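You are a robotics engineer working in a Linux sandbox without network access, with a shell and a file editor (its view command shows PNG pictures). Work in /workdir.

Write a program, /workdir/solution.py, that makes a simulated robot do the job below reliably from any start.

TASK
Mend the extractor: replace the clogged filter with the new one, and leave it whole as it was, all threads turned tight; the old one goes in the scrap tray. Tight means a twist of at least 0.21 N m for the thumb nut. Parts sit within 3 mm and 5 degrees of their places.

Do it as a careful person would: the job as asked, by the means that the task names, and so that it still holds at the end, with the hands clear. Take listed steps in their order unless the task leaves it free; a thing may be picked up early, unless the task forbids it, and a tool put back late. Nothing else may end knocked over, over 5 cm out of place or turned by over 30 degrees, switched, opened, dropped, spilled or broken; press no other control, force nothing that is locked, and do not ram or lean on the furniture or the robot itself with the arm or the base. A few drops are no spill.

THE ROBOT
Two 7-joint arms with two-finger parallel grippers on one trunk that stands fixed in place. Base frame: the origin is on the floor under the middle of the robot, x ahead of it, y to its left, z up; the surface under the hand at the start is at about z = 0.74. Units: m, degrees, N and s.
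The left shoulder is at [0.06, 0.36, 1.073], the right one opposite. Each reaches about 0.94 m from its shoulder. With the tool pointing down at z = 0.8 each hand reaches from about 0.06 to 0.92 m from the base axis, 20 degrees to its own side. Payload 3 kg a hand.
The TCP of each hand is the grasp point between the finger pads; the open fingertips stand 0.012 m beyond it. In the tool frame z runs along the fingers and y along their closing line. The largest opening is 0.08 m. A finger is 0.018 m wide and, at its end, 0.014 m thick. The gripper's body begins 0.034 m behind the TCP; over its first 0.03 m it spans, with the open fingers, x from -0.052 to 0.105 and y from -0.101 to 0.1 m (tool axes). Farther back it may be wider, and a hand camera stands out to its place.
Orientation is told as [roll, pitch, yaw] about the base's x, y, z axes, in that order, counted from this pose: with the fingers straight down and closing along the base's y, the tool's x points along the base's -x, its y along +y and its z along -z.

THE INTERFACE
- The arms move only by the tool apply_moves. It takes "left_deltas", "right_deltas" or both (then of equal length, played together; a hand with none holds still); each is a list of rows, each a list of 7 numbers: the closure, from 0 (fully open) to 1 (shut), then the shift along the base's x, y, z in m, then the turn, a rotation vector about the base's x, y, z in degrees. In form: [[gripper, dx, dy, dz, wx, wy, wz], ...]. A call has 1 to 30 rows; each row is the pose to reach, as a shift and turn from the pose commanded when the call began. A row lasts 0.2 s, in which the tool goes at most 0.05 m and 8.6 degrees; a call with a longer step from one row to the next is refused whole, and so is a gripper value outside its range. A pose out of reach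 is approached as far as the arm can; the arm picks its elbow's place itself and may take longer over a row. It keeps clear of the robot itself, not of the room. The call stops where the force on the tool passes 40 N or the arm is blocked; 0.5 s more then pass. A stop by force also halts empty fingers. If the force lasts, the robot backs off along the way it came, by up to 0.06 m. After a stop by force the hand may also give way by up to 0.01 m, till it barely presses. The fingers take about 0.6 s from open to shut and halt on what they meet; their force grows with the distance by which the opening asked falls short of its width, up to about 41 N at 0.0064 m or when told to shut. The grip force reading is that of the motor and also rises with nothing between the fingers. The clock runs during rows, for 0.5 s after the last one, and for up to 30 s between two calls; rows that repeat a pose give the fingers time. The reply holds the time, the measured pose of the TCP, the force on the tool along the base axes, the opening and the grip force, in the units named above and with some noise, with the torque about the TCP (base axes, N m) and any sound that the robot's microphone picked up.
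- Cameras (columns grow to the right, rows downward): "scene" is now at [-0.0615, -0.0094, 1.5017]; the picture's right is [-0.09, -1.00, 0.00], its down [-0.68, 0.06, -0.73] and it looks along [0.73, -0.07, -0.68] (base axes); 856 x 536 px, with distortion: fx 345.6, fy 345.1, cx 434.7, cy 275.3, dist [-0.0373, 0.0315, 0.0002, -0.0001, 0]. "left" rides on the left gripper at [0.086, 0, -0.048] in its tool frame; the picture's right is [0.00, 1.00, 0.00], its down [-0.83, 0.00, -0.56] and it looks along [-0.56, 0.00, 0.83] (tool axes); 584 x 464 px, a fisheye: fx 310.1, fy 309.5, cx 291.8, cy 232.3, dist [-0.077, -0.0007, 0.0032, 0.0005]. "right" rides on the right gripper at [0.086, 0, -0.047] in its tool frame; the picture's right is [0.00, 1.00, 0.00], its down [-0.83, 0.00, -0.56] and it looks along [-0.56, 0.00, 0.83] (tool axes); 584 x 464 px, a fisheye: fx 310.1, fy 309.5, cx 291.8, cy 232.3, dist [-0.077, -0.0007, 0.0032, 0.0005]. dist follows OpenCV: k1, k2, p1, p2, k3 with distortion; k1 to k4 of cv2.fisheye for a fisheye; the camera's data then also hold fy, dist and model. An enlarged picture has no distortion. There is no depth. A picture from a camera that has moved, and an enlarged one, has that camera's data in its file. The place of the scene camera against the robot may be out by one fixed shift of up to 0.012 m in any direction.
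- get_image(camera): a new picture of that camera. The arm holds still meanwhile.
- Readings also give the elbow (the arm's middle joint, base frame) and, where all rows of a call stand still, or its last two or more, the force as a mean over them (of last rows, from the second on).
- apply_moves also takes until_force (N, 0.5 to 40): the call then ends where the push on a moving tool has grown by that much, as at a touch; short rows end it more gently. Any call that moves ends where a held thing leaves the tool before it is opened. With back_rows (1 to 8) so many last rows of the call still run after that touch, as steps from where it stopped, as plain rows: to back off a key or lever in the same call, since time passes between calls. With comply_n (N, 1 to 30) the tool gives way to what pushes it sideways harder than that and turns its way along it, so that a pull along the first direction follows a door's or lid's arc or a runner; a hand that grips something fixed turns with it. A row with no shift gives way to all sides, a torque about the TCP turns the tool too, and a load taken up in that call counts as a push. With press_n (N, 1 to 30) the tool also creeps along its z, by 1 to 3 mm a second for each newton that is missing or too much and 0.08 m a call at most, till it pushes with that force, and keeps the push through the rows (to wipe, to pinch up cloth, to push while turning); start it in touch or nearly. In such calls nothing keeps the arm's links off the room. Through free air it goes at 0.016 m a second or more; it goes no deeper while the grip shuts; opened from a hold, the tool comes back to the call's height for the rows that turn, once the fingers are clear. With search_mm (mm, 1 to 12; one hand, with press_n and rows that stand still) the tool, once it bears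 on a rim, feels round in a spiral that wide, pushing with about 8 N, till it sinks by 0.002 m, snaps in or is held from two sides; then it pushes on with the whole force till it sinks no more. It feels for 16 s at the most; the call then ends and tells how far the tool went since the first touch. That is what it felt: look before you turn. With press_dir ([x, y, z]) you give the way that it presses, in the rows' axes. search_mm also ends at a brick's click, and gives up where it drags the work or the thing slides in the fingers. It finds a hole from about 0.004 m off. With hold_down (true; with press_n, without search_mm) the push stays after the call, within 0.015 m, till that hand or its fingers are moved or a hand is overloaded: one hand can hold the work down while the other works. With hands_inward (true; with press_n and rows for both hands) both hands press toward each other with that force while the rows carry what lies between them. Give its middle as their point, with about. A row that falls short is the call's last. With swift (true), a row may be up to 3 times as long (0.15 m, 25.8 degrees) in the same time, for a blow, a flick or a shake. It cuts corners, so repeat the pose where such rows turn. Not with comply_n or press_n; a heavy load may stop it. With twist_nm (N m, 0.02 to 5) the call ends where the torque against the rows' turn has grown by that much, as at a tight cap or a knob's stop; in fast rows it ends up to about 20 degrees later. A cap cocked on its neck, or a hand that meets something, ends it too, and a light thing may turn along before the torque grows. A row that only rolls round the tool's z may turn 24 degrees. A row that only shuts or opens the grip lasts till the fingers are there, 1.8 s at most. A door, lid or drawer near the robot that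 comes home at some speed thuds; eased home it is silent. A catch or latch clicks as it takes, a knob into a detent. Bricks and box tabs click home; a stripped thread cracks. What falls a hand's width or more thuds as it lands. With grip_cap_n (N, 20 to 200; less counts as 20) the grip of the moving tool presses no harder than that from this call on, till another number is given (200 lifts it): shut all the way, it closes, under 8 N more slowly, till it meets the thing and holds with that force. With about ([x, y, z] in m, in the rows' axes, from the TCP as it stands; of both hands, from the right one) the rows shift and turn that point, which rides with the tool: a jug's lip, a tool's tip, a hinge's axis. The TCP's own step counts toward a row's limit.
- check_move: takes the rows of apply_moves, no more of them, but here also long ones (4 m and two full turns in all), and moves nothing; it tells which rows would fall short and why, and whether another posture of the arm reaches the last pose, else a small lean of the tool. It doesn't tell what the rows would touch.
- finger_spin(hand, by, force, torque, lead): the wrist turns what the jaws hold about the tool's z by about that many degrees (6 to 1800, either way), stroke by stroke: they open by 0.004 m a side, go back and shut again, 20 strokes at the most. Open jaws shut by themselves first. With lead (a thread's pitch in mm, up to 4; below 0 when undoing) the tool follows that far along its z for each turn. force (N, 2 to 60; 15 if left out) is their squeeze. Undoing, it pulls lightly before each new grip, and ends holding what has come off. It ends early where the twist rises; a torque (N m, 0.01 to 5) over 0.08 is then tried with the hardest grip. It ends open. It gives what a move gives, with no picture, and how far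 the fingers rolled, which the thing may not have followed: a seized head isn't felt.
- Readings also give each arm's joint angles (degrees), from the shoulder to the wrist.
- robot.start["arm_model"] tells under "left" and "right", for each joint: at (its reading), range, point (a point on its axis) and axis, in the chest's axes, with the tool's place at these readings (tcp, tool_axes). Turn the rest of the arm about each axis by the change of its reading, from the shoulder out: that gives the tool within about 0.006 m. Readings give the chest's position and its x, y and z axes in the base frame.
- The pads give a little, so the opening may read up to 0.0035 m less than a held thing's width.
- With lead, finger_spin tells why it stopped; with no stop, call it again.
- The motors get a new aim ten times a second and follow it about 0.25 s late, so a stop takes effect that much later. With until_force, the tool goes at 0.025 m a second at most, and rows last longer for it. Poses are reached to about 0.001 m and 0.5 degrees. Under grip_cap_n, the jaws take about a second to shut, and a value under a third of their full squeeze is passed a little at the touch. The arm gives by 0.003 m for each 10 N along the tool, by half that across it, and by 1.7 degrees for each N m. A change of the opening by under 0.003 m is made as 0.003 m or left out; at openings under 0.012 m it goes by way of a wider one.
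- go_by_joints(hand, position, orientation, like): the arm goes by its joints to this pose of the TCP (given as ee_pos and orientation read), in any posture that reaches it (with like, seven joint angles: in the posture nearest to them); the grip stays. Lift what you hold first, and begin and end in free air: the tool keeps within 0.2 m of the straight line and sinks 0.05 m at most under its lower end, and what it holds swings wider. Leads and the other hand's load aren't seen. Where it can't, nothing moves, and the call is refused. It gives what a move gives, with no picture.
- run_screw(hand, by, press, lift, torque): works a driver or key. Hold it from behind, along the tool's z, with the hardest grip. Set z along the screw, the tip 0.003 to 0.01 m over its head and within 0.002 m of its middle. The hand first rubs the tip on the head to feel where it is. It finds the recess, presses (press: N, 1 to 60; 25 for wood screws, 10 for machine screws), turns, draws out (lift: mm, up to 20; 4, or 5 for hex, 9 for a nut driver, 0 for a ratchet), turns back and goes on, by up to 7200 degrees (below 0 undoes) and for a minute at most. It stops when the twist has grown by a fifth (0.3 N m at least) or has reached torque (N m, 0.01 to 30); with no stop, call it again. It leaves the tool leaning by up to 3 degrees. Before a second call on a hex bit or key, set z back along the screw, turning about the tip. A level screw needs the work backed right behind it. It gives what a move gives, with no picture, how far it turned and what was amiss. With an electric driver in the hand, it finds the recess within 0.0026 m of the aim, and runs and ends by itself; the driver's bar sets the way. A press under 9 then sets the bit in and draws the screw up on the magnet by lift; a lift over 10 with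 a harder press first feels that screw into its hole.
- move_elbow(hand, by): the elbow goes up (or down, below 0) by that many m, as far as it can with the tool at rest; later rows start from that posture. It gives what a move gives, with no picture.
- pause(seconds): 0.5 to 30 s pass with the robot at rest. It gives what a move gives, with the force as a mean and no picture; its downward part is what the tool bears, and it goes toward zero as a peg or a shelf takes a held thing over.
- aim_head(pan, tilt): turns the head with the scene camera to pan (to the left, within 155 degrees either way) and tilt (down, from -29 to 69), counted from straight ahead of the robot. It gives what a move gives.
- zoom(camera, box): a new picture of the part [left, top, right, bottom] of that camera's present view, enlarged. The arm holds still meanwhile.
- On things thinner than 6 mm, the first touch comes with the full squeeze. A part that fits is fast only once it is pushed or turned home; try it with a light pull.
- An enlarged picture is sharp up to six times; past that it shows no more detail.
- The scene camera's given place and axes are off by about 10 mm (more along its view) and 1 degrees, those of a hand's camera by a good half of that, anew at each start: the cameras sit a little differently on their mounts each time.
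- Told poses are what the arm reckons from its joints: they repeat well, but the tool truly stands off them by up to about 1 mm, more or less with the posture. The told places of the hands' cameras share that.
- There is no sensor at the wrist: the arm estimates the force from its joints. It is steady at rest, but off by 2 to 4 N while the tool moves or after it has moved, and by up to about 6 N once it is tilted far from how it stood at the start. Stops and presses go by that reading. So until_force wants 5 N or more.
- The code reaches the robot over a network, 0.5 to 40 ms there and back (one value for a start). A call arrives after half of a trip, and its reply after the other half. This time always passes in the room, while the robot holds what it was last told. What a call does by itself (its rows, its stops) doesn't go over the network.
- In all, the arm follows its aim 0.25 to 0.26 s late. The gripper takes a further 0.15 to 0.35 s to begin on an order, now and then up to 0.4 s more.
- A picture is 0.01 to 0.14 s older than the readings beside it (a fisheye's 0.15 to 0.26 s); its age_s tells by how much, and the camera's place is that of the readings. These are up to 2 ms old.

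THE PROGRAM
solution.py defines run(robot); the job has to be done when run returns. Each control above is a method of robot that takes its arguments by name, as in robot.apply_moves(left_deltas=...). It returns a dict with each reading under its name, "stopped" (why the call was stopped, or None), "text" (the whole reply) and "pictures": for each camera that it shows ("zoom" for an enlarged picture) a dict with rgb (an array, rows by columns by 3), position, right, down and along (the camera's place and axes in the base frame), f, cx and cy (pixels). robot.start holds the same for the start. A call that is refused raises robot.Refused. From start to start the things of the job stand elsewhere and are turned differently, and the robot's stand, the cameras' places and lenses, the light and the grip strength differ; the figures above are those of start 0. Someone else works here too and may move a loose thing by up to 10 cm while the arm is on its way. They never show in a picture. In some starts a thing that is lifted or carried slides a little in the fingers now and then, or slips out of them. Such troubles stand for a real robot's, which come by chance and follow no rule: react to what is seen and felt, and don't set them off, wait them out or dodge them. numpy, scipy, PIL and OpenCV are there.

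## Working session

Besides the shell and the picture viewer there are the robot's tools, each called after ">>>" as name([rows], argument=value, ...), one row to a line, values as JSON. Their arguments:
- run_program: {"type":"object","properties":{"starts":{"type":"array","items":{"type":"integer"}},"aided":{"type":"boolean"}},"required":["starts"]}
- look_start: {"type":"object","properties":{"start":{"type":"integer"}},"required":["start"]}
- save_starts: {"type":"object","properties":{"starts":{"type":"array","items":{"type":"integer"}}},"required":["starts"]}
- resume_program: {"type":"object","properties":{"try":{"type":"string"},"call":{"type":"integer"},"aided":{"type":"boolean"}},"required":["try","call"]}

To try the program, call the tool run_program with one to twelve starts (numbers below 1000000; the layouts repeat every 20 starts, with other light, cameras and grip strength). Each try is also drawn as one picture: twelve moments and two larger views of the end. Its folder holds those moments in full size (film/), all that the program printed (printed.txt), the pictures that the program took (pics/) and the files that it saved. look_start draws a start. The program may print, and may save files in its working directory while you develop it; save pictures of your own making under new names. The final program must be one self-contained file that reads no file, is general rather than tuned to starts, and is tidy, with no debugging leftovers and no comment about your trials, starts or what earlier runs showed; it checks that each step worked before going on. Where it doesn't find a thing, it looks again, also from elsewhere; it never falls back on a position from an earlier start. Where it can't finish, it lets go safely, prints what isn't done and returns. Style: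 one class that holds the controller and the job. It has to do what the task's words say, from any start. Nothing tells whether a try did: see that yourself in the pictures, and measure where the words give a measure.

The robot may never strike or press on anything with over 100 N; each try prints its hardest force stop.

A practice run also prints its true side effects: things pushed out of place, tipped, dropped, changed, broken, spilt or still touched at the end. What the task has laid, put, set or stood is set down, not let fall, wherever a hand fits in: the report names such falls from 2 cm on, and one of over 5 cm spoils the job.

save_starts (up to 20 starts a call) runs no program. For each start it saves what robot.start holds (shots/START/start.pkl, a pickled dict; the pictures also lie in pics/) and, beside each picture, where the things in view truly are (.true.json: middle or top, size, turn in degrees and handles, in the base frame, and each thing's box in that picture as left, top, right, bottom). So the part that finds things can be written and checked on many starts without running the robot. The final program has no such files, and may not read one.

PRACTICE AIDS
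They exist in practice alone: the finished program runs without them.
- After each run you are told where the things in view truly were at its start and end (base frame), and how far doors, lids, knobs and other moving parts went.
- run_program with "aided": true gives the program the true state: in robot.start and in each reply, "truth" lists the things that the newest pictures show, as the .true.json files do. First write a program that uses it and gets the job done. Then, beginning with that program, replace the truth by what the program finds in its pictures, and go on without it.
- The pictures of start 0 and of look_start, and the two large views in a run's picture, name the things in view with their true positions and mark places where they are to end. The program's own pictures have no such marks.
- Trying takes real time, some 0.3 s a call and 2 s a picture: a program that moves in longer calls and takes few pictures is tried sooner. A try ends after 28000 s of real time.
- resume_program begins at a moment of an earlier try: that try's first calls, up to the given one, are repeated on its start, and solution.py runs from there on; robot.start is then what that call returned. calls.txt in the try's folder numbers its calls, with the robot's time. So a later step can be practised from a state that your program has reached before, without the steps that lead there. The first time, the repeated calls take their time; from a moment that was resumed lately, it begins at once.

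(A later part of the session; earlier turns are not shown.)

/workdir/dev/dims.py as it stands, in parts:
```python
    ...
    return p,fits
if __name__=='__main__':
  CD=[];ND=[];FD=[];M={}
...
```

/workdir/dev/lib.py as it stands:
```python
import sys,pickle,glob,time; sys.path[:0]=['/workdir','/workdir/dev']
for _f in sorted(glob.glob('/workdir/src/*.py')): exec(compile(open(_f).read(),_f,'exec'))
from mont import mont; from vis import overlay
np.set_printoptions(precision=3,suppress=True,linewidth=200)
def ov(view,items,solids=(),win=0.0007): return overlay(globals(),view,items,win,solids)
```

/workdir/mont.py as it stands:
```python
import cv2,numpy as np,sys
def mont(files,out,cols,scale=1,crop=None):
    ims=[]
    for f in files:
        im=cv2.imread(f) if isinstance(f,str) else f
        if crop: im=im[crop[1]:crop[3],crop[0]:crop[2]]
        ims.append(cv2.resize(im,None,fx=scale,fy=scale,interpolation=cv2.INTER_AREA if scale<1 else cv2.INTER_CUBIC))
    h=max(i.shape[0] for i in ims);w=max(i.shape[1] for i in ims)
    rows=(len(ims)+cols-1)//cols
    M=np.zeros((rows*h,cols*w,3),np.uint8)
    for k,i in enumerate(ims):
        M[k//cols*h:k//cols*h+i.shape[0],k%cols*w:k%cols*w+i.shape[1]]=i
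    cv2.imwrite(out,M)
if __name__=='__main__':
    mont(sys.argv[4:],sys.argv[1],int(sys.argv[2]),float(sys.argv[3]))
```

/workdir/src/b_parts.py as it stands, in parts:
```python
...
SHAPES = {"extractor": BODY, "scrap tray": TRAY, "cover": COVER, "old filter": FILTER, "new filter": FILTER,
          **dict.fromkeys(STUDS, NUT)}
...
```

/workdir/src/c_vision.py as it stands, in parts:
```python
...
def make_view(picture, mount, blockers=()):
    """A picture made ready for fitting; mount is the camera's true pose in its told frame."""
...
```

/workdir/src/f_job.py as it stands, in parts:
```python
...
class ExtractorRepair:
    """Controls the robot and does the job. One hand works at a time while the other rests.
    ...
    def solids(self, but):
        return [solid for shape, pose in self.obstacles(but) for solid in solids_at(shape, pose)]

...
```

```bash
        view = self.look(placed(self.tool @ start, shape.middle), shape.radius + 0.012)
        view.pose = self.cameras[self.hand] @ self.mounts[self.hand]
        view.blockers = hand_model(shape.width).seen.solids
        starts = [moved(start, (0, 0, slide), (0, swing, 0)) for slide, swing in ((0, 0), (0.005, 0), (0, 12), (0, -12))]
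        fits = [fit_edges([view], shape, pose, (0.005, 0.0005, 0.005, 0.5, 10, 0.5)) for pose in starts]
        return max(fits, key=lambda fit: fit.support + 0.05 * (fit is fits[0]))

    def follow_slide(self):
        """Allow for how far the held part has slid in the fingers since the last look."""
        fit = self.look_at_held(self.held.seen)
        shift, turn = offset(self.held.seen, fit.pose)
        if fit.support > 0.4 and (norm(shift) > 0.0005 or norm(turn) > 1):
            self.held.pose = fit.pose @ inv(self.held.seen) @ self.held.pose
            self.held.seen = fit.pose

    def carry(self, goal):
        """Take the held part to above its goal, no higher than it takes to clear what is on the way."""
        shape, obstacles = SHAPES[self.held.name], self.obstacles(None)
        path = [self.aim] + glide(self.hand, self.aim, goal @ inv(self.held.pose), 0.015, 6)
        heights = []
        for tool in path:
            while min(clearance(hand_model(shape.width), tool, obstacles),
                      clearance(shape, tool @ self.held.pose, obstacles)) < 0.012:
                tool = raised(tool, 0.004)
            heights.append(tool[2, 3])
        heights = ndimage.maximum_filter1d(heights, 3)
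        heights = np.minimum(np.maximum.accumulate(heights), np.maximum.accumulate(heights[::-1])[::-1])
        self.move(at_height(path[0], heights[0]), step=0.008)
        self.move(*map(at_height, path[1:], heights[1:]), step=0.025)

    def lower(self, tool):
        """Sink in small steps toward a pose till the part bears. Returns how far above the pose that was."""
        spare = clearance(hand_model(SHAPES[self.held.name].width), tool, [])
        for height in np.arange(self.aim[2, 3] - tool[2, 3] - 0.0012, -min(spare, 0.006), -0.0012):
            self.move(raised(tool, height))
            if self.tool[2, 3] - self.aim[2, 3] > 0.0017:
                break
        return self.tool[2, 3] - tool[2, 3]

    def put(self, goal, on_seat):
        """Carry the held part to its goal and set it down. Where a seat doesn't take it, feel around."""
        name = self.held.name
        seat = SEATS[name]
        self.carry(goal)
        if on_seat:
            self.confirm(seat.holder, seat.tolerance / 2 + 0.002)
        asides = [(0, 0), *circle(seat.play, 6), *circle(2 * seat.play, 8)] if on_seat else [(0, 0)]
        for aside in asides:
            self.follow_slide()
            tool = moved(goal, (*aside, 0)) @ inv(self.held.pose)
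            above = raised(tool, seat.depth * on_seat + 0.003)
            self.move_exactly(above)
            if self.lower(tool) < 0.0025 or not on_seat:
                break
            self.move(above)
        else:
            raise RuntimeError(f"the {name} does not go into its place")
        self.poses[name], self.held = self.tool @ self.held.pose, None
        self.move(at_height(self.aim, self.tool[2, 3]))
        self.set_fingers(SHAPES[name].width + 0.013)
        self.move(raised(self.aim, 0.04), step=0.02)

    # ---- turning the nuts

    def take_nut(self, nut, way):
        """Grip a nut on its stud, wound up for strokes of a quarter turn that pass the cover's handle."""
        self.use_hand_for(self.poses[nut][:3, 3])
        self.locate(nut)
        top = placed(self.poses[nut], (0, 0, 0.015))
        easy = easy_yaw(self.hand, top)
        tool = tool_pose(top, easy + wrapped(heading(self.poses["cover"][:3, 0]) - easy, 180) - 45 * way)
        self.grip(nut, tool)
        return tool

    def centred(self, start):
        """The aim, moved to where the shut fingers feel the nut, so that they don't drag the extractor about."""
        closing = self.tool[:3, 1] * [1, 1, 0]
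        felt = 0.8 * closing * (closing @ offset(self.aim, self.tool)[0])
        return felt + 0.05 * offset(self.aim, start)[0] * [1, 1, 0]

    def turn_nut(self, nut, angle, rate=22.5, **options):
        """Turn the gripped nut along its thread, by rate for each row. Returns whether the twist stopped it."""
        start = self.aim
        angles = np.linspace(0, angle, int(np.ceil(abs(angle) / rate)) + 1)[1:]
        stopped = self.play([moved(start, (0, 0, LEAD * turn), (0, 0, turn)) for turn in angles], **options)
        self.threaded[nut] -= offset(start, self.aim)[1][2]
        if stopped and "torque" not in stopped:
            raise RuntimeError(stopped)
        return bool(stopped)

    def regrip(self, nut, angle, shift):
        """Open, turn the wrist back and shut again."""
        back = [moved(self.aim, turn=(0, 0, turn)) for turn in np.linspace(0, angle, 5)]
        stopped = self.play(back + [moved(back[-1], shift)] * 2, [NUT.width + 0.0105] * 6 + [0])
        if stopped or abs(self.reading("gripper_width") - NUT.width) > 0.003:
            raise RuntimeError(f"the fingers lost the {nut}")

    def release_nut(self, nut):
        self.poses[nut] = self.tool @ inv(raised(NUT.grip, 0.005) @ DOWN)
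        self.set_fingers(NUT.width + 0.013)
        self.move(raised(self.aim, 0.04), step=0.02)

    def comes_off(self):
        """Whether the gripped nut follows a light pull."""
        start, before = self.aim, self.tool[2, 3]
        self.move(raised(start, 0.003), step=0.002)
        risen = self.tool[2, 3] - before
        self.move(start, step=0.002)
        return risen > 0.0019

    def unscrew(self, nut):
        """Turn a nut till it lies loose on the tip of its stud."""
        self.tight.discard(nut)
        start = self.take_nut(nut, 1)
        for _ in range(40):
            shift = self.centred(start)
            self.turn_nut(nut, 90)
            shift += self.centred(start)
            if self.threaded[nut] < -45 and self.comes_off():
                self.threaded[nut] = None
                return self.release_nut(nut)
            self.regrip(nut, -90, shift)
        raise RuntimeError(f"the {nut} does not come off")

    def twist(self):
        return np.mean([self.call(self.robot.pause, seconds=0.5)[f"{self.hand}_moment"][2] for _ in range(8)])

    def screw_on(self, nut):
        """Run a nut down till the twist rises, then go on in small steps till it measures tight."""
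        self.threaded[nut] = self.threaded[nut] or 0
        start = self.take_nut(nut, -1)
        shift, idle, twist = self.centred(start), [], 0
        while twist < TIGHT:
            if self.threaded[nut] > THREAD + 720:
                self.threaded[nut] = 0
                raise RuntimeError(f"the {nut} does not get tight")
            left = 90 + offset(start, self.aim)[1][2]
            if left < 2:
                self.regrip(nut, 90, shift + self.centred(start))
                shift = self.centred(start)
                continue
            early = self.threaded[nut] < THREAD - 225
            if twist > 0.12 or self.turn_nut(nut, -left, 22.6 if early else 8, twist_nm=0.3 if early else 0.2):
                self.turn_nut(nut, -4)
                twist = self.twist() - np.sum(idle) / (len(idle) + 3)
            elif early:
                idle.append(self.reading("moment")[2])
        self.release_nut(nut)
        self.locate(nut)
        height = self.poses[nut][2, 3] - self.poses["cover"][2, 3] - 0.005
        if abs(height) > 0.002 or tilt(self.poses[nut]) > 4:
            raise RuntimeError(f"the {nut} is tight but not down on the cover")
        self.tight.add(nut)
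        print(f"The {nut} is tight at {twist:.2f} N m.")


def run(robot):
    ExtractorRepair(robot).run()
EOF
sed -i 's/^from functools import lru_cache/from functools import lru_cache\nfrom itertools import product/' src/a_geom.py
cat > dev/tail.py <<'EOF'


# ======================================================================= dev harness
import pickle, time, traceback, os
np.set_printoptions(precision=1, suppress=True, linewidth=220)
def _p(pose): return '[%.1f %.1f %.1f y%.1f t%.1f]' % (*(pose[:3,3]*1000), heading(pose[:3,0]), tilt(pose))
class Dev(ExtractorRepair):
    def __init__(s, robot):
        s.ncall = 0; s.nview = 0; s.out = open('trace.txt', 'w'); s.last = time.process_time()
        if RESUME:
            s.robot = robot; s.__dict__.update(pickle.load(open(RESUME, 'rb'))); s.readings.update(robot.start)
            s.log('resume off', offset(s.aim, s.tool)[0]*1000); s.aim = s.tool
        else: super().__init__(robot)
        s.faults = list(FAULTS); s.store = []
    def log(s, *a): print('%4d %6.1f %s' % (s.ncall, s.readings['t'], s.hand[0]), *a, file=s.out, flush=True)
    def call(s, control, **k):
        s.ncall += 1
        r = super().call(control, **k)
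        ex = [l for l in r['text'].split('\n') if not l.startswith(('t:', 'left_', 'right_', 'chest', 'head', 'every row', 'stops so far')) and 'times' not in l and l]
        if ex: s.log('   !', ' | '.join(ex)[:170])
        return r
    def save(s, tag):
        d = {k: v for k, v in s.__dict__.items() if k not in ('robot', 'out', 'faults', 'store')}
        d['readings'] = {k: v for k, v in s.readings.items() if k not in ('pictures', 'truth')}
        d['lenses'] = {c: {**l, 'rgb': np.zeros(l['rgb'].shape[:2] + (0,))} for c, l in s.lenses.items()}
        pickle.dump(d, open('state%d.pkl' % s.ncall, 'wb')); s.log('==', tag)
    def truth(s, name=None):
        if not AIDED: return ''
        s.ncall += 1
        T = s.robot.get_image(camera='scene').get('truth', [])
        key = {'extractor': 'fume extractor', 'cover': 'filter cover', 'old filter': 'clogged filter'}.get(name, 'thumb nut' if 'nut' in name else name)
        mid = placed(s.poses[name], SHAPES[name].middle)
        T = sorted((t for t in T if t['name'] == key and 'centre' in t), key=lambda t: norm(t['centre'] - mid))
        return 'err %s true yaw %s tilt %s' % ((mid - T[0]['centre']) * 1000, T[0]['yaw'], T[0]['tilt']) if T else 'no truth'
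    def keep(s, kind, name, views, **k):
        s.nview += 1
        vs = [dict(lens={**{a: b for a, b in v.lens.items() if a != 'rgb'}, 'jpg': cv2.imencode('.jpg', np.asarray(v.lens['rgb']), [1, 96])[1]}, pose=v.pose, blockers=v.blockers) for v in views]
        s.store.append(dict(n=s.nview, kind=kind, name=name, views=vs, poses=dict(s.poses), lost=set(s.lost), held=s.held and s.held.name, **k))
        return '#%d' % s.nview
    def zoom(s, *a, **k):
        s.view = v = super().zoom(*a, **k); return v
    def fits(s, *a, **k):
        f = super().fits(*a, **k); s.sup = getattr(s, 'sup', []) + [['%.2f/%d' % (x.support, x.edges) for x in f[:3]]]; return f
    def spot(s, name, view, height=0.):
        s.sup = []; p = super().spot(name, view, height)
        s.log('  spot', name, s.keep('spot', name, [view], pose=p), None if p is None else _p(p), s.sup); return p
    def recognise(s, name, views, guess=None):
        s.sup = []; t = time.process_time(); p = super().recognise(name, views, guess)
        s.log('  recog', name, s.keep('recog', name, views, pose=p, guess=guess), None if p is None else _p(p), '' if p is None or guess is None else 'd%s' % (offset(guess, p)[0] * 1000), s.sup, '%.1fs' % (time.process_time() - t)); return p
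    def locate(s, name):
        try: super().locate(name)
        finally:
            if AIDED: s.log('  located', name, s.truth(name))
    def confirm(s, name, tol):
        try: super().confirm(name, tol)
        finally:
            f = LAST[0]; s.log('  confirm', name, s.keep('confirm', name, [s.view], pose=f.pose), '%.2f/%d' % (f.support, f.edges), offset(s.poses[name], f.pose)[0] * 1000)
    def calibrate(s):
        try: super().calibrate()
        finally: m = offset(np.eye(4), s.mounts[s.hand]); s.log('calib %.2f' % LAST[0].support, m[0] * 1000, m[1], _p(s.poses['cover']), s.truth('cover'))
    def look_at_held(s, start):
        f = super().look_at_held(start); d = offset(start, f.pose)
        s.log('  inhand', s.keep('held', s.held.name, [s.view], pose=f.pose), '%.2f/%d' % (f.support, f.edges), d[0] * 1000, d[1], 'w', s.reading('gripper_width')); return f
    def grasps(s, name):
        t = time.process_time(); g = super().grasps(name); s.log('  grasps', [(x.pitch, round(float(x.cost), 1)) for x in g], '%.1fs' % (time.process_time() - t)); return g
    def choose(s, grasps, to_seat):
        t = time.process_time(); g, goal, direct = super().choose(grasps, to_seat)
        s.log('  plan pitch', g.pitch, 'q', g.quarters, 'from', _p(g.tool @ DOWN), 'to', _p(goal @ inv(g.pose) @ DOWN), 'direct' if direct else 'table', '%.1fs' % (time.process_time() - t)); return g, goal, direct
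    def lower(s, tool):
        h = super().lower(tool); s.log('  lower %.1f' % (h * 1000), 'xy', offset(tool, s.tool)[0][:2] * 1000, 'F', s.reading('wrist_force')); return h
    def bring(s, name, to_seat=False):
        s.view = None
        if name not in (s.seated if to_seat else s.parked): s.save('bring %s %s' % (name, to_seat))
        super().bring(name, to_seat)
    def unscrew(s, nut): s.view = None; s.save('unscrew ' + nut); super().unscrew(nut)
    def screw_on(s, nut): s.view = None; s.save('screw ' + nut); super().screw_on(nut)
    def comes_off(s):
        r = super().comes_off(); s.log('  pull', r); return r
    def twist(s):
        m = [s.call(s.robot.pause, seconds=0.5)[f"{s.hand}_moment"][2] for _ in range(8)]
        s.log('  twist', {k: v and round(float(v) - THREAD) for k, v in s.threaded.items()}, m, '%.2f' % np.mean(m)); return np.mean(m)
    def let_go(s):
        s.log('SETBACK', traceback.format_exc().strip().split('\n')[-1][:150]); super().let_go()
    def carry(s, goal):
        if s.faults and s.faults[0][0] == s.held.name:
            name, share, extra = s.faults.pop(0)
            if share is not None:
                moves = []; s.move = lambda *g, **k: moves.append(g)
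                super().carry(goal); del s.move
                path = [raised(p, extra) for p in [*moves[0], *moves[1]]]
                s.move(path[0], step=0.008); n = max(1, int(share * len(path)))
                poses = [p for leg in zip(path[:n], path[1:n + 1]) for p in glide(s.hand, *leg, 0.025, 8)] if share else [path[0]]
                held, s.held = s.held, None
                s.play(poses, ([0] * len(poses) + [SHAPES[name].width + 0.012] * 2)[-len(poses):]); s.held = held
                s.log('FAULT drop', name, _p(s.tool @ held.pose)); s.check_grip('left the tool')
        super().carry(goal)
LAST = [None]; _fit = fit_edges
def fit_edges(*a, **k):
    LAST[0] = _fit(*a, **k); return LAST[0]
def run(robot):
    global AIDED
    AIDED = 'truth' in robot.start
    d = Dev(robot)
    try: MAIN(d)
    finally:
        d.log('end cpu %.0f' % time.process_time(), {k: _p(v) for k, v in d.poses.items()}); pickle.dump(d.store, open('views.pkl', 'wb'))
RESUME = None; FAULTS = []
def MAIN(d): d.run()
EOF
cat > dev/mk.sh <<'EOF'
#!/bin/bash
# usage: dev/mk.sh [python lines]   -> dev solution.py ;  dev/mk.sh final -> clean one
cd /workdir
if [ "$1" = final ]; then cat src/*.py > solution.py; else { cat src/*.py dev/tail.py; printf '%s\n' "$@"; } > solution.py; fi
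python3 -c "exec(open('solution.py').read())" && wc -l solution.py
EOF
chmod +x dev/mk.sh; dev/mk.sh "def MAIN(d): d.survey(); d.save('surveyed'); [(d.use_hand_for(d.poses[n][:3,3]), d.locate(n)) for n in SHAPES if n!='old filter']; d.choose(d.grasps('new filter'),False)"
```

```text
1316 solution.py
```

>>> run_program(starts=[0,4,11,13], aided=true)

```text
start 0: the program ran to its end; ended at 132 s after 96 calls; force stops 0; side effects: none; picture: runs/015_start0/film.png
truly, at the start (base frame, m): fume extractor middle [0.768, 0.025, 0.802], turned -118.0 degrees; new filter middle [0.684, 0.224, 0.775], turned 39.0 degrees; filter cover middle [0.768, 0.025, 0.86], turned -118.0 degrees; thumb nut middle [0.794, 0.073, 0.861], turned -118.0 degrees; thumb nut middle [0.742, -0.024, 0.861], turned -118.0 degrees; clogged filter middle [0.768, 0.025, 0.818], turned -118.0 degrees; scrap tray inside top [0.672, -0.216, 0.744], turned -77.0 degrees; scrap tray middle [0.672, -0.216, 0.755], turned -77.0 degrees; spares tray middle [0.708, 0.232, 0.744], turned -82.0 degrees
truly, at the end (base frame, m): fume extractor middle [0.768, 0.025, 0.802], turned -118.0 degrees; new filter middle [0.684, 0.224, 0.775], turned 39.0 degrees; filter cover middle [0.768, 0.025, 0.86], turned -118.0 degrees; thumb nut middle [0.794, 0.073, 0.861], turned -118.0 degrees; thumb nut middle [0.742, -0.024, 0.861], turned -118.0 degrees; clogged filter middle [0.768, 0.025, 0.818], turned -118.0 degrees; scrap tray inside top [0.672, -0.216, 0.744], turned -77.0 degrees; spares tray middle [0.708, 0.232, 0.744], turned -82.0 degrees; fume extractor leaflet middle [1.043, -0.021, 0.873], turned -75.0 degrees; scrap tray middle [0.672, -0.216, 0.755], turned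 -77.0 degrees

start 4: the program crashed; ended at 40 s after 31 calls; force stops 0; side effects: none; picture: runs/015_start4/film.png
truly, at the start (base frame, m): fume extractor middle [0.607, -0.007, 0.802], turned -39.0 degrees; new filter middle [0.674, 0.2, 0.775], turned 41.0 degrees; filter cover middle [0.607, -0.007, 0.86], turned -39.0 degrees; thumb nut middle [0.564, 0.027, 0.861], turned -39.0 degrees; thumb nut middle [0.65, -0.042, 0.861], turned -39.0 degrees; clogged filter middle [0.607, -0.007, 0.818], turned -39.0 degrees; scrap tray inside top [0.738, -0.221, 0.744], turned -91.0 degrees; spares tray middle [0.689, 0.216, 0.744], turned -72.0 degrees; scrap tray middle [0.738, -0.221, 0.755], turned -91.0 degrees
truly, at the end (base frame, m): fume extractor middle [0.607, -0.007, 0.802], turned -39.0 degrees; new filter middle [0.674, 0.2, 0.775], turned 41.0 degrees; filter cover middle [0.607, -0.007, 0.86], turned -39.0 degrees; thumb nut middle [0.564, 0.027, 0.861], turned -39.0 degrees; thumb nut middle [0.65, -0.042, 0.861], turned -39.0 degrees; clogged filter middle [0.607, -0.007, 0.818], turned -39.0 degrees; scrap tray inside top [0.738, -0.221, 0.744], turned -91.0 degrees; spares tray middle [0.689, 0.216, 0.744], turned -72.0 degrees; scrap tray middle [0.738, -0.221, 0.755], turned -91.0 degrees; fume extractor leaflet middle [1.004, 0.033, 0.873], turned -103.0 degrees
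Traceback (most recent call last):
  File "solution.py", line 1311, in run
    try: MAIN(d)
         ~~~~^^^
  File "solution.py", line 1316, in MAIN
    def MAIN(d): d.survey(); d.save('surveyed'); [(d.use_hand_for(d.poses[n][:3,3]), d.locate(n)) for n in SHAPES if n!='old filter']; d.choose(d.grasps('new filter'),False)
                 ~~~~~~~~^^
  File "solution.py", line 860, in survey
    self.calibrate()
    ~~~~~~~~~~~~~~^^
  File "solution.py", line 1266, in calibrate
    try: super().calibrate()
         ~~~~~~~~~~~~~~~~~^^
  File "solution.py", line 878, in calibrate
    raise RuntimeError("the hand does not see the cover")
RuntimeError: the hand does not see the cover

start 11: the program ran to its end; ended at 116 s after 92 calls; force stops 0; side effects: none; picture: runs/015_start11/film.png
truly, at the start (base frame, m): fume extractor middle [0.785, 0.125, 0.802], turned -88.0 degrees; new filter middle [0.643, 0.334, 0.775], turned 13.0 degrees; filter cover middle [0.785, 0.125, 0.86], turned -88.0 degrees; thumb nut middle [0.783, 0.18, 0.861], turned -88.0 degrees; thumb nut middle [0.786, 0.071, 0.861], turned -88.0 degrees; clogged filter middle [0.785, 0.125, 0.818], turned -88.0 degrees; scrap tray inside top [0.731, -0.131, 0.744], turned -97.0 degrees; spares tray middle [0.652, 0.356, 0.744], turned -84.0 degrees
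truly, at the end (base frame, m): fume extractor middle [0.785, 0.125, 0.802], turned -88.0 degrees; new filter middle [0.643, 0.334, 0.775], turned 13.0 degrees; filter cover middle [0.785, 0.125, 0.86], turned -88.0 degrees; thumb nut middle [0.783, 0.18, 0.861], turned -88.0 degrees; thumb nut middle [0.786, 0.071, 0.861], turned -88.0 degrees; clogged filter middle [0.785, 0.125, 0.818], turned -88.0 degrees; scrap tray inside top [0.731, -0.131, 0.744], turned -97.0 degrees; fume extractor leaflet middle [0.99, 0.073, 0.873], turned -82.0 degrees; spares tray middle [0.652, 0.356, 0.744], turned -84.0 degrees; scrap tray middle [0.731, -0.131, 0.755], turned -97.0 degrees

start 13: the program ran to its end; ended at 108 s after 92 calls; force stops 0; side effects: none; picture: runs/015_start13/film.png
truly, at the start (base frame, m): fume extractor middle [0.451, 0.011, 0.802], turned -28.0 degrees; new filter middle [0.515, 0.312, 0.775], turned -91.0 degrees; filter cover middle [0.451, 0.011, 0.86], turned -28.0 degrees; thumb nut middle [0.403, 0.037, 0.861], turned -28.0 degrees; thumb nut middle [0.5, -0.014, 0.861], turned -28.0 degrees; clogged filter middle [0.451, 0.011, 0.818], turned -28.0 degrees; scrap tray inside top [0.596, -0.181, 0.744], turned -117.0 degrees; scrap tray middle [0.596, -0.181, 0.755], turned -117.0 degrees; spares tray middle [0.55, 0.27, 0.744], turned -119.0 degrees
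truly, at the end (base frame, m): fume extractor middle [0.451, 0.011, 0.802], turned -28.0 degrees; new filter middle [0.515, 0.312, 0.775], turned -91.0 degrees; filter cover middle [0.451, 0.011, 0.86], turned -28.0 degrees; thumb nut middle [0.403, 0.037, 0.861], turned -28.0 degrees; thumb nut middle [0.5, -0.014, 0.861], turned -28.0 degrees; clogged filter middle [0.451, 0.011, 0.818], turned -28.0 degrees; scrap tray inside top [0.596, -0.181, 0.744], turned -117.0 degrees; spares tray middle [0.55, 0.27, 0.744], turned -119.0 degrees; scrap tray middle [0.596, -0.181, 0.755], turned -117.0 degrees
```

```bash
cd /workdir && wc -l src/* && cat runs/015_start0/trace.txt | cut -c1-170; for s in 4; do cat runs/015_start$s/trace.txt| cut -c1-170; done; for s in 11 13; do grep -E "calib|located|plan|grasps|!" runs/015_start$s/trace.txt| cut -c1-170; done
cat > dev/show.py <<'EOF'
from lib import *
def load(run):
    S={e['n']:e for e in pickle.load(open(glob.glob('/workdir/runs/%s*/views.pkl'%run)[0] if not run[-1]=='/' else '/workdir/runs/'+run+'views.pkl','rb'))}
    return S
def views_of(e):
    vs=[]
    for d in e['views']:
        v=make_view({**d['lens'],'rgb':cv2.imdecode(d['lens']['jpg'],1)},np.eye(4),d['blockers']); v.pose=d['pose']; vs.append(v)
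    return vs
def fake(e):
    c=ExtractorRepair.__new__(ExtractorRepair); c.poses=dict(e['poses']); c.lost=e['lost']; c.held=e['held'] and SimpleNamespace(name=e['held']); c.rng=np.random.default_rng(1); c.seated=set(); return c
if __name__=='__main__':
    ims=[]
    for a in sys.argv[3:]:
        run,ns=a.split(':'); S=load(run+'/')
        for n in ns.split(','):
            e=S[int(n)]
            for v in views_of(e):
                p=e['pose'] if e['pose'] is not None else e.get('guess')
                im=ov(v,[] if p is None else [(SHAPES[e['name']],p)],[] if e['kind']=='held' else fake(e).solids(e['name']))
                im=cv2.resize(im,(584,584)); cv2.putText(im,'%s #%s %s %s'%(run[-6:],n,e['kind'],e['name']),(5,22),0,0.7,(0,0,255),2); ims.append(im)
    mont(ims,'/workdir/pics/m1.png',int(sys.argv[1]),float(sys.argv[2]))
EOF
python3 dev/show.py 4 0.7 015_start4:4,5 015_start0:8,9,12
```

```text
  165 src/a_geom.py
   67 src/b_parts.py
  116 src/c_vision.py
   97 src/d_search.py
   69 src/e_arm.py
  693 src/f_job.py
 1207 total
   1    2.4 l    ! left joints allow a turn about the tool's z of: [260.0, -180.0]
   2    4.7 r    ! right joints allow a turn about the tool's z of: [180.0, -260.0]
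   5    7.2 r   spot cover #1 [757.3 31.2 846.9 y60.9 t0.0] [['0.70/171', '0.69/171']]
   5    7.2 r   spot scrap tray #2 [666.3 -205.0 732.5 y-76.8 t0.0] [['0.73/223', '0.58/223']]
   5    7.2 r   spot new filter #3 [680.4 226.8 742.7 y117.7 t0.0] [['0.88/227', '0.47/223']]
   6    9.1 r    ! right joints allow a turn about the tool's z of: [180.0, -260.0]
   7   13.0 l    ! left joints allow a turn about the tool's z of: [250.0, -100.0]
   9   14.0 l   spot cover #4 [759.3 24.6 853.1 y-118.3 t0.0] [['0.75/153', '0.75/153']]
  10   15.4 l    ! left joints allow a turn about the tool's z of: [240.0, -100.0]
  13   18.6 l    ! left joints allow a turn about the tool's z of: [290.0, -60.0]
  16   22.3 l    ! left joints allow a turn about the tool's z of: [220.0, -130.0]
  19   25.6 l    ! left joints allow a turn about the tool's z of: [180.0, -170.0]
  22   28.8 l    ! left joints allow a turn about the tool's z of: [140.0, -210.0]
  25   29.8 l calib 0.90 [ 1.3  3.2 10.4] [-0.4 -0.2  0. ] [768.7 24.6 848.0 y-118.4 t0.0] err [ 0.7 -0.4 -0.5] true yaw -118.0 tilt 0
  26   33.9 l    ! left joints allow a turn about the tool's z of: [260.0, -180.0]
  27   37.8 r    ! right joints allow a turn about the tool's z of: [100.0, -250.0]
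  30   39.8 r   spot cover #5 [776.7 24.9 843.2 y62.6 t0.0] [['0.75/151', '0.75/151', '0.46/48']]
  31   41.1 r    ! right joints allow a turn about the tool's z of: [100.0, -250.0]
  34   44.3 r    ! right joints allow a turn about the tool's z of: [60.0, -290.0]
  37   48.1 r    ! right joints allow a turn about the tool's z of: [130.0, -220.0]
  40   51.3 r    ! right joints allow a turn about the tool's z of: [170.0, -180.0]
  43   54.5 r    ! right joints allow a turn about the tool's z of: [210.0, -140.0]
  46   55.5 r calib 0.89 [-1.5 -6.1 -8.4] [-0.3  0.6  0.5] [768.1 24.9 848.0 y62.1 t0.0] err [ 0.1 -0.1 -0.5] true yaw -118.0 tilt 0
  46   55.5 r   spot scrap tray #6 [673.5 -212.5 735.5 y102.5 t0.0] [['0.71/222', '0.71/222']]
  46   55.5 r   spot new filter #7 [690.6 221.7 743.3 y-95.2 t0.0] [['0.90/227', '0.90/228']]
  46   55.5 r == surveyed
  47   60.0 r    ! right joints allow a turn about the tool's z of: [180.0, -260.0]
  48   63.9 l    ! left joints allow a turn about the tool's z of: [280.0, -70.0]
  51   68.3 l    ! left joints allow a turn about the tool's z of: [190.0, -160.0]
  53   69.3 l   recog extractor #8 [768.5 24.8 739.8 y61.7 t0.0] d[ 0.3 -0.  -0.2] [['0.70/145']] 0.3s
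  54   69.3 l   located extractor err [ 0.5 -0.2 -0.5] true yaw -118.0 tilt 0
  55   73.5 l    ! left joints allow a turn about the tool's z of: [260.0, -180.0]
  56   76.8 r    ! right joints allow a turn about the tool's z of: [70.0, -290.0]
  59   81.2 r    ! right joints allow a turn about the tool's z of: [160.0, -200.0]
  61   82.2 r   recog scrap tray #9 [671.0 -215.4 740.3 y103.3 t0.0] d[-2.5 -2.9  4.8] [['0.53/417'], ['0.55/418', '0.51/417']] 0.7s
  62   82.2 r   located scrap tray err [-1.   0.6  0.5] true yaw -77.0 tilt 0
  63   86.2 r    ! right joints allow a turn about the tool's z of: [180.0, -260.0]
  64   90.1 l    ! left joints allow a turn about the tool's z of: [240.0, -90.0]
  67   94.5 l    ! left joints allow a turn about the tool's z of: [150.0, -180.0]
  69   95.5 l   recog cover #10 [768.5 24.4 852.8 y61.5 t180.0] d[ 0.3 -0.5  4.8] [['0.94/191', '0.83/294']] 0.1s
  70   95.5 l   located cover err [  0.5  -0.6 -18.7] true yaw -118.0 tilt 0
  71   97.5 l    ! left joints allow a turn about the tool's z of: [150.0, -200.0]
  75  102.8 l    ! left joints allow a turn about the tool's z of: [240.0, -110.0]
  77  103.8 l   recog new filter #11 [684.2 223.9 744.3 y-96.7 t0.0] d[-6.4  2.2  0.9] [['0.76/327']] 0.1s
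  78  103.8 l   located new filter err [ 0.2 -0.1 -0.7] true yaw 39.0 tilt 0
  79  107.3 l    ! left joints allow a turn about the tool's z of: [260.0, -180.0]
  80  111.2 r    ! right joints allow a turn about the tool's z of: [100.0, -240.0]
  84  116.5 r    ! right joints allow a turn about the tool's z of: [190.0, -150.0]
  86  117.5 r   recog first nut #12 [742.0 -24.6 853.1 y61.9 t0.0] d[-0.4 -0.8  0.1] [['0.96/145', '0.71/200']] 0.1s
  87  117.5 r   located first nut err [-0.  -0.6 -0.4] true yaw -118.0 tilt 0
  88  121.6 r    ! right joints allow a turn about the tool's z of: [180.0, -260.0]
  89  125.5 l    ! left joints allow a turn about the tool's z of: [240.0, -100.0]
  92  129.8 l    ! left joints allow a turn about the tool's z of: [150.0, -190.0]
  94  130.8 l   recog second nut #13 [794.3 73.2 853.4 y61.6 t0.0] d[ 0.5 -0.3  0.4] [['0.97/148', '0.71/203']] 0.1s
  95  130.8 l   located second nut err [ 0.3  0.2 -0.1] true yaw -118.0 tilt 0
  95  130.8 l   grasps [(0, 0.4), (0, 0.5), (0, 0.5), (0, 0.6), (0, 0.7)] 0.4s
  96  130.8 l   plan pitch 0 q 0 from [684.2 223.9 792.3 y-21.7 t0.0] to [635.0 415.0 788.0 y-30.0 t0.0] table 0.2s
  96  130.8 l end cpu 6 {'extractor': '[768.5 24.8 739.8 y61.7 t0.0]', 'old filter': '[768.1 24.9 788.0 y62.1 t0.0]', 'cover': '[768.5 24.4 852.8 y-118.5 t180.0]', 'first
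   1    2.8 l    ! left joints allow a turn about the tool's z of: [260.0, -180.0]
   2    5.1 r    ! right joints allow a turn about the tool's z of: [180.0, -260.0]
   5    7.7 r   spot cover #1 [619.7 -21.3 848.0 y-39.3 t0.0] [['0.83/171', '0.83/171']]
   5    7.7 r   spot scrap tray #2 [746.1 -236.4 738.7 y87.2 t0.0] [['0.67/223', '0.67/223']]
   5    7.7 r   spot new filter #3 [687.0 188.7 746.2 y-104.6 t0.0] [['0.89/227', '0.89/226']]
   6   12.1 r    ! right joints allow a turn about the tool's z of: [100.0, -260.0]
   9   14.1 r   spot cover #4 [613.6 -7.9 845.3 y-38.6 t0.0] [['0.84/148', '0.84/148']]
  10   15.6 r    ! right joints allow a turn about the tool's z of: [100.0, -260.0]
  13   18.8 r    ! right joints allow a turn about the tool's z of: [60.0, -300.0]
  16   22.7 r    ! right joints allow a turn about the tool's z of: [130.0, -230.0]
  19   26.0 r    ! right joints allow a turn about the tool's z of: [160.0, -190.0]
  22   29.3 r    ! right joints allow a turn about the tool's z of: [210.0, -150.0]
  25   30.3 r calib 0.86 [ 2.4 -4.1 -6.3] [-0.2 -0.3 -0.2] [607.9 -7.5 848.0 y-38.2 t0.0] err [ 0.9 -0.5 -0.5] true yaw -39.0 tilt 0
  26   34.5 r    ! right joints allow a turn about the tool's z of: [180.0, -260.0]
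  27   38.0 l    ! left joints allow a turn about the tool's z of: [260.0, -100.0]
  30   40.1 l   spot cover #5 None [[]]
  31   40.1 l calib 0.29 [0. 0. 0.] [0. 0. 0.] [607.9 -7.5 848.0 y-38.2 t0.0] err [ 0.9 -0.5 -0.5] true yaw -39.0 tilt 0
  31   40.1 l end cpu 2 {'extractor': '[607.9 -7.5 740.0 y-38.2 t0.0]', 'old filter': '[607.9 -7.5 788.0 y-38.2 t0.0]', 'cover': '[607.9 -7.5 848.0 y-38.2 t0.0]', 'first 
   1    2.3 l    ! left joints allow a turn about the tool's z of: [260.0, -180.0]
   2    5.0 r    ! right joints allow a turn about the tool's z of: [180.0, -260.0]
   6   12.3 r    ! right joints allow a turn about the tool's z of: [110.0, -240.0]
   9   14.8 r    ! right joints allow a turn about the tool's z of: [110.0, -240.0]
  12   17.9 r    ! right joints allow a turn about the tool's z of: [60.0, -290.0]
  15   21.7 r    ! right joints allow a turn about the tool's z of: [140.0, -220.0]
  18   24.9 r    ! right joints allow a turn about the tool's z of: [170.0, -180.0]
  21   28.0 r    ! right joints allow a turn about the tool's z of: [210.0, -140.0]
  24   29.0 r calib 0.83 [-2.  -2.  -5.2] [-0.4 -0.2 -0.2] [786.0 125.0 848.0 y91.5 t0.0] err [ 1.  -0.  -0.5] true yaw -88.0 tilt 0
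  25   33.3 r    ! right joints allow a turn about the tool's z of: [180.0, -260.0]
  26   37.0 l    ! left joints allow a turn about the tool's z of: [250.0, -100.0]
  29   39.4 l    ! left joints allow a turn about the tool's z of: [250.0, -100.0]
  32   42.6 l    ! left joints allow a turn about the tool's z of: [290.0, -60.0]
  35   46.4 l    ! left joints allow a turn about the tool's z of: [220.0, -130.0]
  38   49.6 l    ! left joints allow a turn about the tool's z of: [180.0, -170.0]
  41   52.8 l    ! left joints allow a turn about the tool's z of: [140.0, -210.0]
  44   53.8 l calib 0.85 [3.3 6.3 3.9] [ 0.6  0.1 -0.3] [786.0 126.8 848.0 y92.3 t0.0] err [ 1.   1.8 -0.5] true yaw -88.0 tilt 0
  45   56.6 l    ! left joints allow a turn about the tool's z of: [180.0, -170.0]
  48   60.9 l    ! left joints allow a turn about the tool's z of: [270.0, -80.0]
  51   61.9 l   located extractor err [ 1.   1.7 -1.9] true yaw -88.0 tilt 0
  52   66.2 l    ! left joints allow a turn about the tool's z of: [260.0, -180.0]
  53   69.9 r    ! right joints allow a turn about the tool's z of: [80.0, -280.0]
  57   75.3 r    ! right joints allow a turn about the tool's z of: [170.0, -190.0]
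  60   76.3 r   located scrap tray err [-0.  -0.6  1.1] true yaw -97.0 tilt 0
  61   80.8 r    ! right joints allow a turn about the tool's z of: [180.0, -260.0]
  62   84.7 l    ! left joints allow a turn about the tool's z of: [270.0, -80.0]
  65   89.0 l    ! left joints allow a turn about the tool's z of: [180.0, -170.0]
  68   90.0 l   located cover err [  0.8   1.7 -18.5] true yaw -88.0 tilt 0
  69   92.5 l    ! left joints allow a turn about the tool's z of: [200.0, -170.0]
  73   97.8 l    ! left joints allow a turn about the tool's z of: [290.0, -70.0]
  76   98.9 l   located new filter err [ 1.5  1.6 -1.5] true yaw 13.0 tilt 0
  77  101.3 l    ! left joints allow a turn about the tool's z of: [270.0, -80.0]
  81  106.7 l    ! left joints allow a turn about the tool's z of: [180.0, -170.0]
  84  107.7 l   located first nut err [ 1.9  0.7 -0.1] true yaw -88.0 tilt 0
  85  109.4 l    ! left joints allow a turn about the tool's z of: [190.0, -170.0]
  88  113.8 l    ! left joints allow a turn about the tool's z of: [280.0, -80.0]
  91  114.8 l   located second nut err [ 1.   1.8 -0. ] true yaw -88.0 tilt 0
  91  114.8 l   grasps [(0, 1.3), (0, 1.3), (0, 1.3), (0, 1.3), (0, 1.3)] 0.4s
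  92  114.8 l   plan pitch 0 q 0 from [644.5 335.6 791.5 y-59.8 t0.0] to [585.0 140.0 788.0 y-60.0 t0.0] table 0.2s
   1    2.5 l    ! left joints allow a turn about the tool's z of: [260.0, -180.0]
   2    4.8 r    ! right joints allow a turn about the tool's z of: [180.0, -260.0]
   6    9.2 r    ! right joints allow a turn about the tool's z of: [180.0, -260.0]
   7   12.3 l    ! left joints allow a turn about the tool's z of: [220.0, -90.0]
  11   15.7 l    ! left joints allow a turn about the tool's z of: [220.0, -100.0]
  14   18.9 l    ! left joints allow a turn about the tool's z of: [280.0, -50.0]
  17   22.7 l    ! left joints allow a turn about the tool's z of: [210.0, -120.0]
  20   25.9 l    ! left joints allow a turn about the tool's z of: [160.0, -160.0]
  23   29.1 l    ! left joints allow a turn about the tool's z of: [130.0, -200.0]
  26   30.1 l calib 0.89 [-0.6 -0.9  2. ] [ 0.6 -0.4 -0.2] [451.5 12.3 848.0 y-27.6 t0.0] err [ 0.5  1.3 -0.5] true yaw -28.0 tilt 0
  27   34.4 l    ! left joints allow a turn about the tool's z of: [260.0, -180.0]
  28   37.5 r    ! right joints allow a turn about the tool's z of: [90.0, -230.0]
  32   40.9 r    ! right joints allow a turn about the tool's z of: [90.0, -230.0]
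  35   44.1 r    ! right joints allow a turn about the tool's z of: [50.0, -310.0]
  38   47.9 r    ! right joints allow a turn about the tool's z of: [120.0, -240.0]
  41   51.1 r    ! right joints allow a turn about the tool's z of: [160.0, -160.0]
  44   54.3 r    ! right joints allow a turn about the tool's z of: [200.0, -130.0]
  47   55.3 r calib 0.85 [-4.7 -5.2 -3.8] [0.2 0.1 0.1] [451.6 11.1 848.0 y151.9 t0.0] err [ 0.6  0.1 -0.5] true yaw -28.0 tilt 0
  48   58.0 r    ! right joints allow a turn about the tool's z of: [160.0, -170.0]
  51   62.4 r    ! right joints allow a turn about the tool's z of: [70.0, -260.0]
  54   63.4 r   located extractor err [ 0.3 -0.3 -0.4] true yaw -28.0 tilt 0
  55   65.9 r    ! right joints allow a turn about the tool's z of: [80.0, -290.0]
  58   70.2 r    ! right joints allow a turn about the tool's z of: [170.0, -170.0]
  61   71.2 r   located scrap tray err [ 2.8  0.4 -1.3] true yaw -117.0 tilt 0
  62   74.1 r    ! right joints allow a turn about the tool's z of: [160.0, -200.0]
  65   78.5 r    ! right joints allow a turn about the tool's z of: [70.0, -290.0]
  68   79.5 r   located cover err [  0.6   0.3 -18.5] true yaw -28.0 tilt 0
  69   82.9 r    ! right joints allow a turn about the tool's z of: [180.0, -260.0]
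  70   85.4 l    ! left joints allow a turn about the tool's z of: [250.0, -80.0]
  74   90.8 l    ! left joints allow a turn about the tool's z of: [160.0, -170.0]
  77   91.8 l   located new filter err [-0.1  0.7 -0.9] true yaw -91.0 tilt 0
  78   94.4 l    ! left joints allow a turn about the tool's z of: [200.0, -160.0]
  81   98.8 l    ! left joints allow a turn about the tool's z of: [290.0, -70.0]
  84   99.8 l   located first nut err [0.5 0.9 0.1] true yaw -28.0 tilt 0
  85  101.5 l    ! left joints allow a turn about the tool's z of: [250.0, -70.0]
  88  105.8 l    ! left joints allow a turn about the tool's z of: [160.0, -160.0]
  91  106.8 l   located second nut err [ 0.1  0.7 -0.3] true yaw -28.0 tilt 0
  91  106.8 l   grasps [(0, 1.2), (0, 1.2), (0, 1.2), (0, 1.2), (0, 1.2)] 0.4s
  92  106.8 l   plan pitch 0 q 0 from [514.9 312.7 792.1 y-29.7 t0.0] to [450.0 495.0 788.0 y-30.0 t0.0] table 0.2s
```

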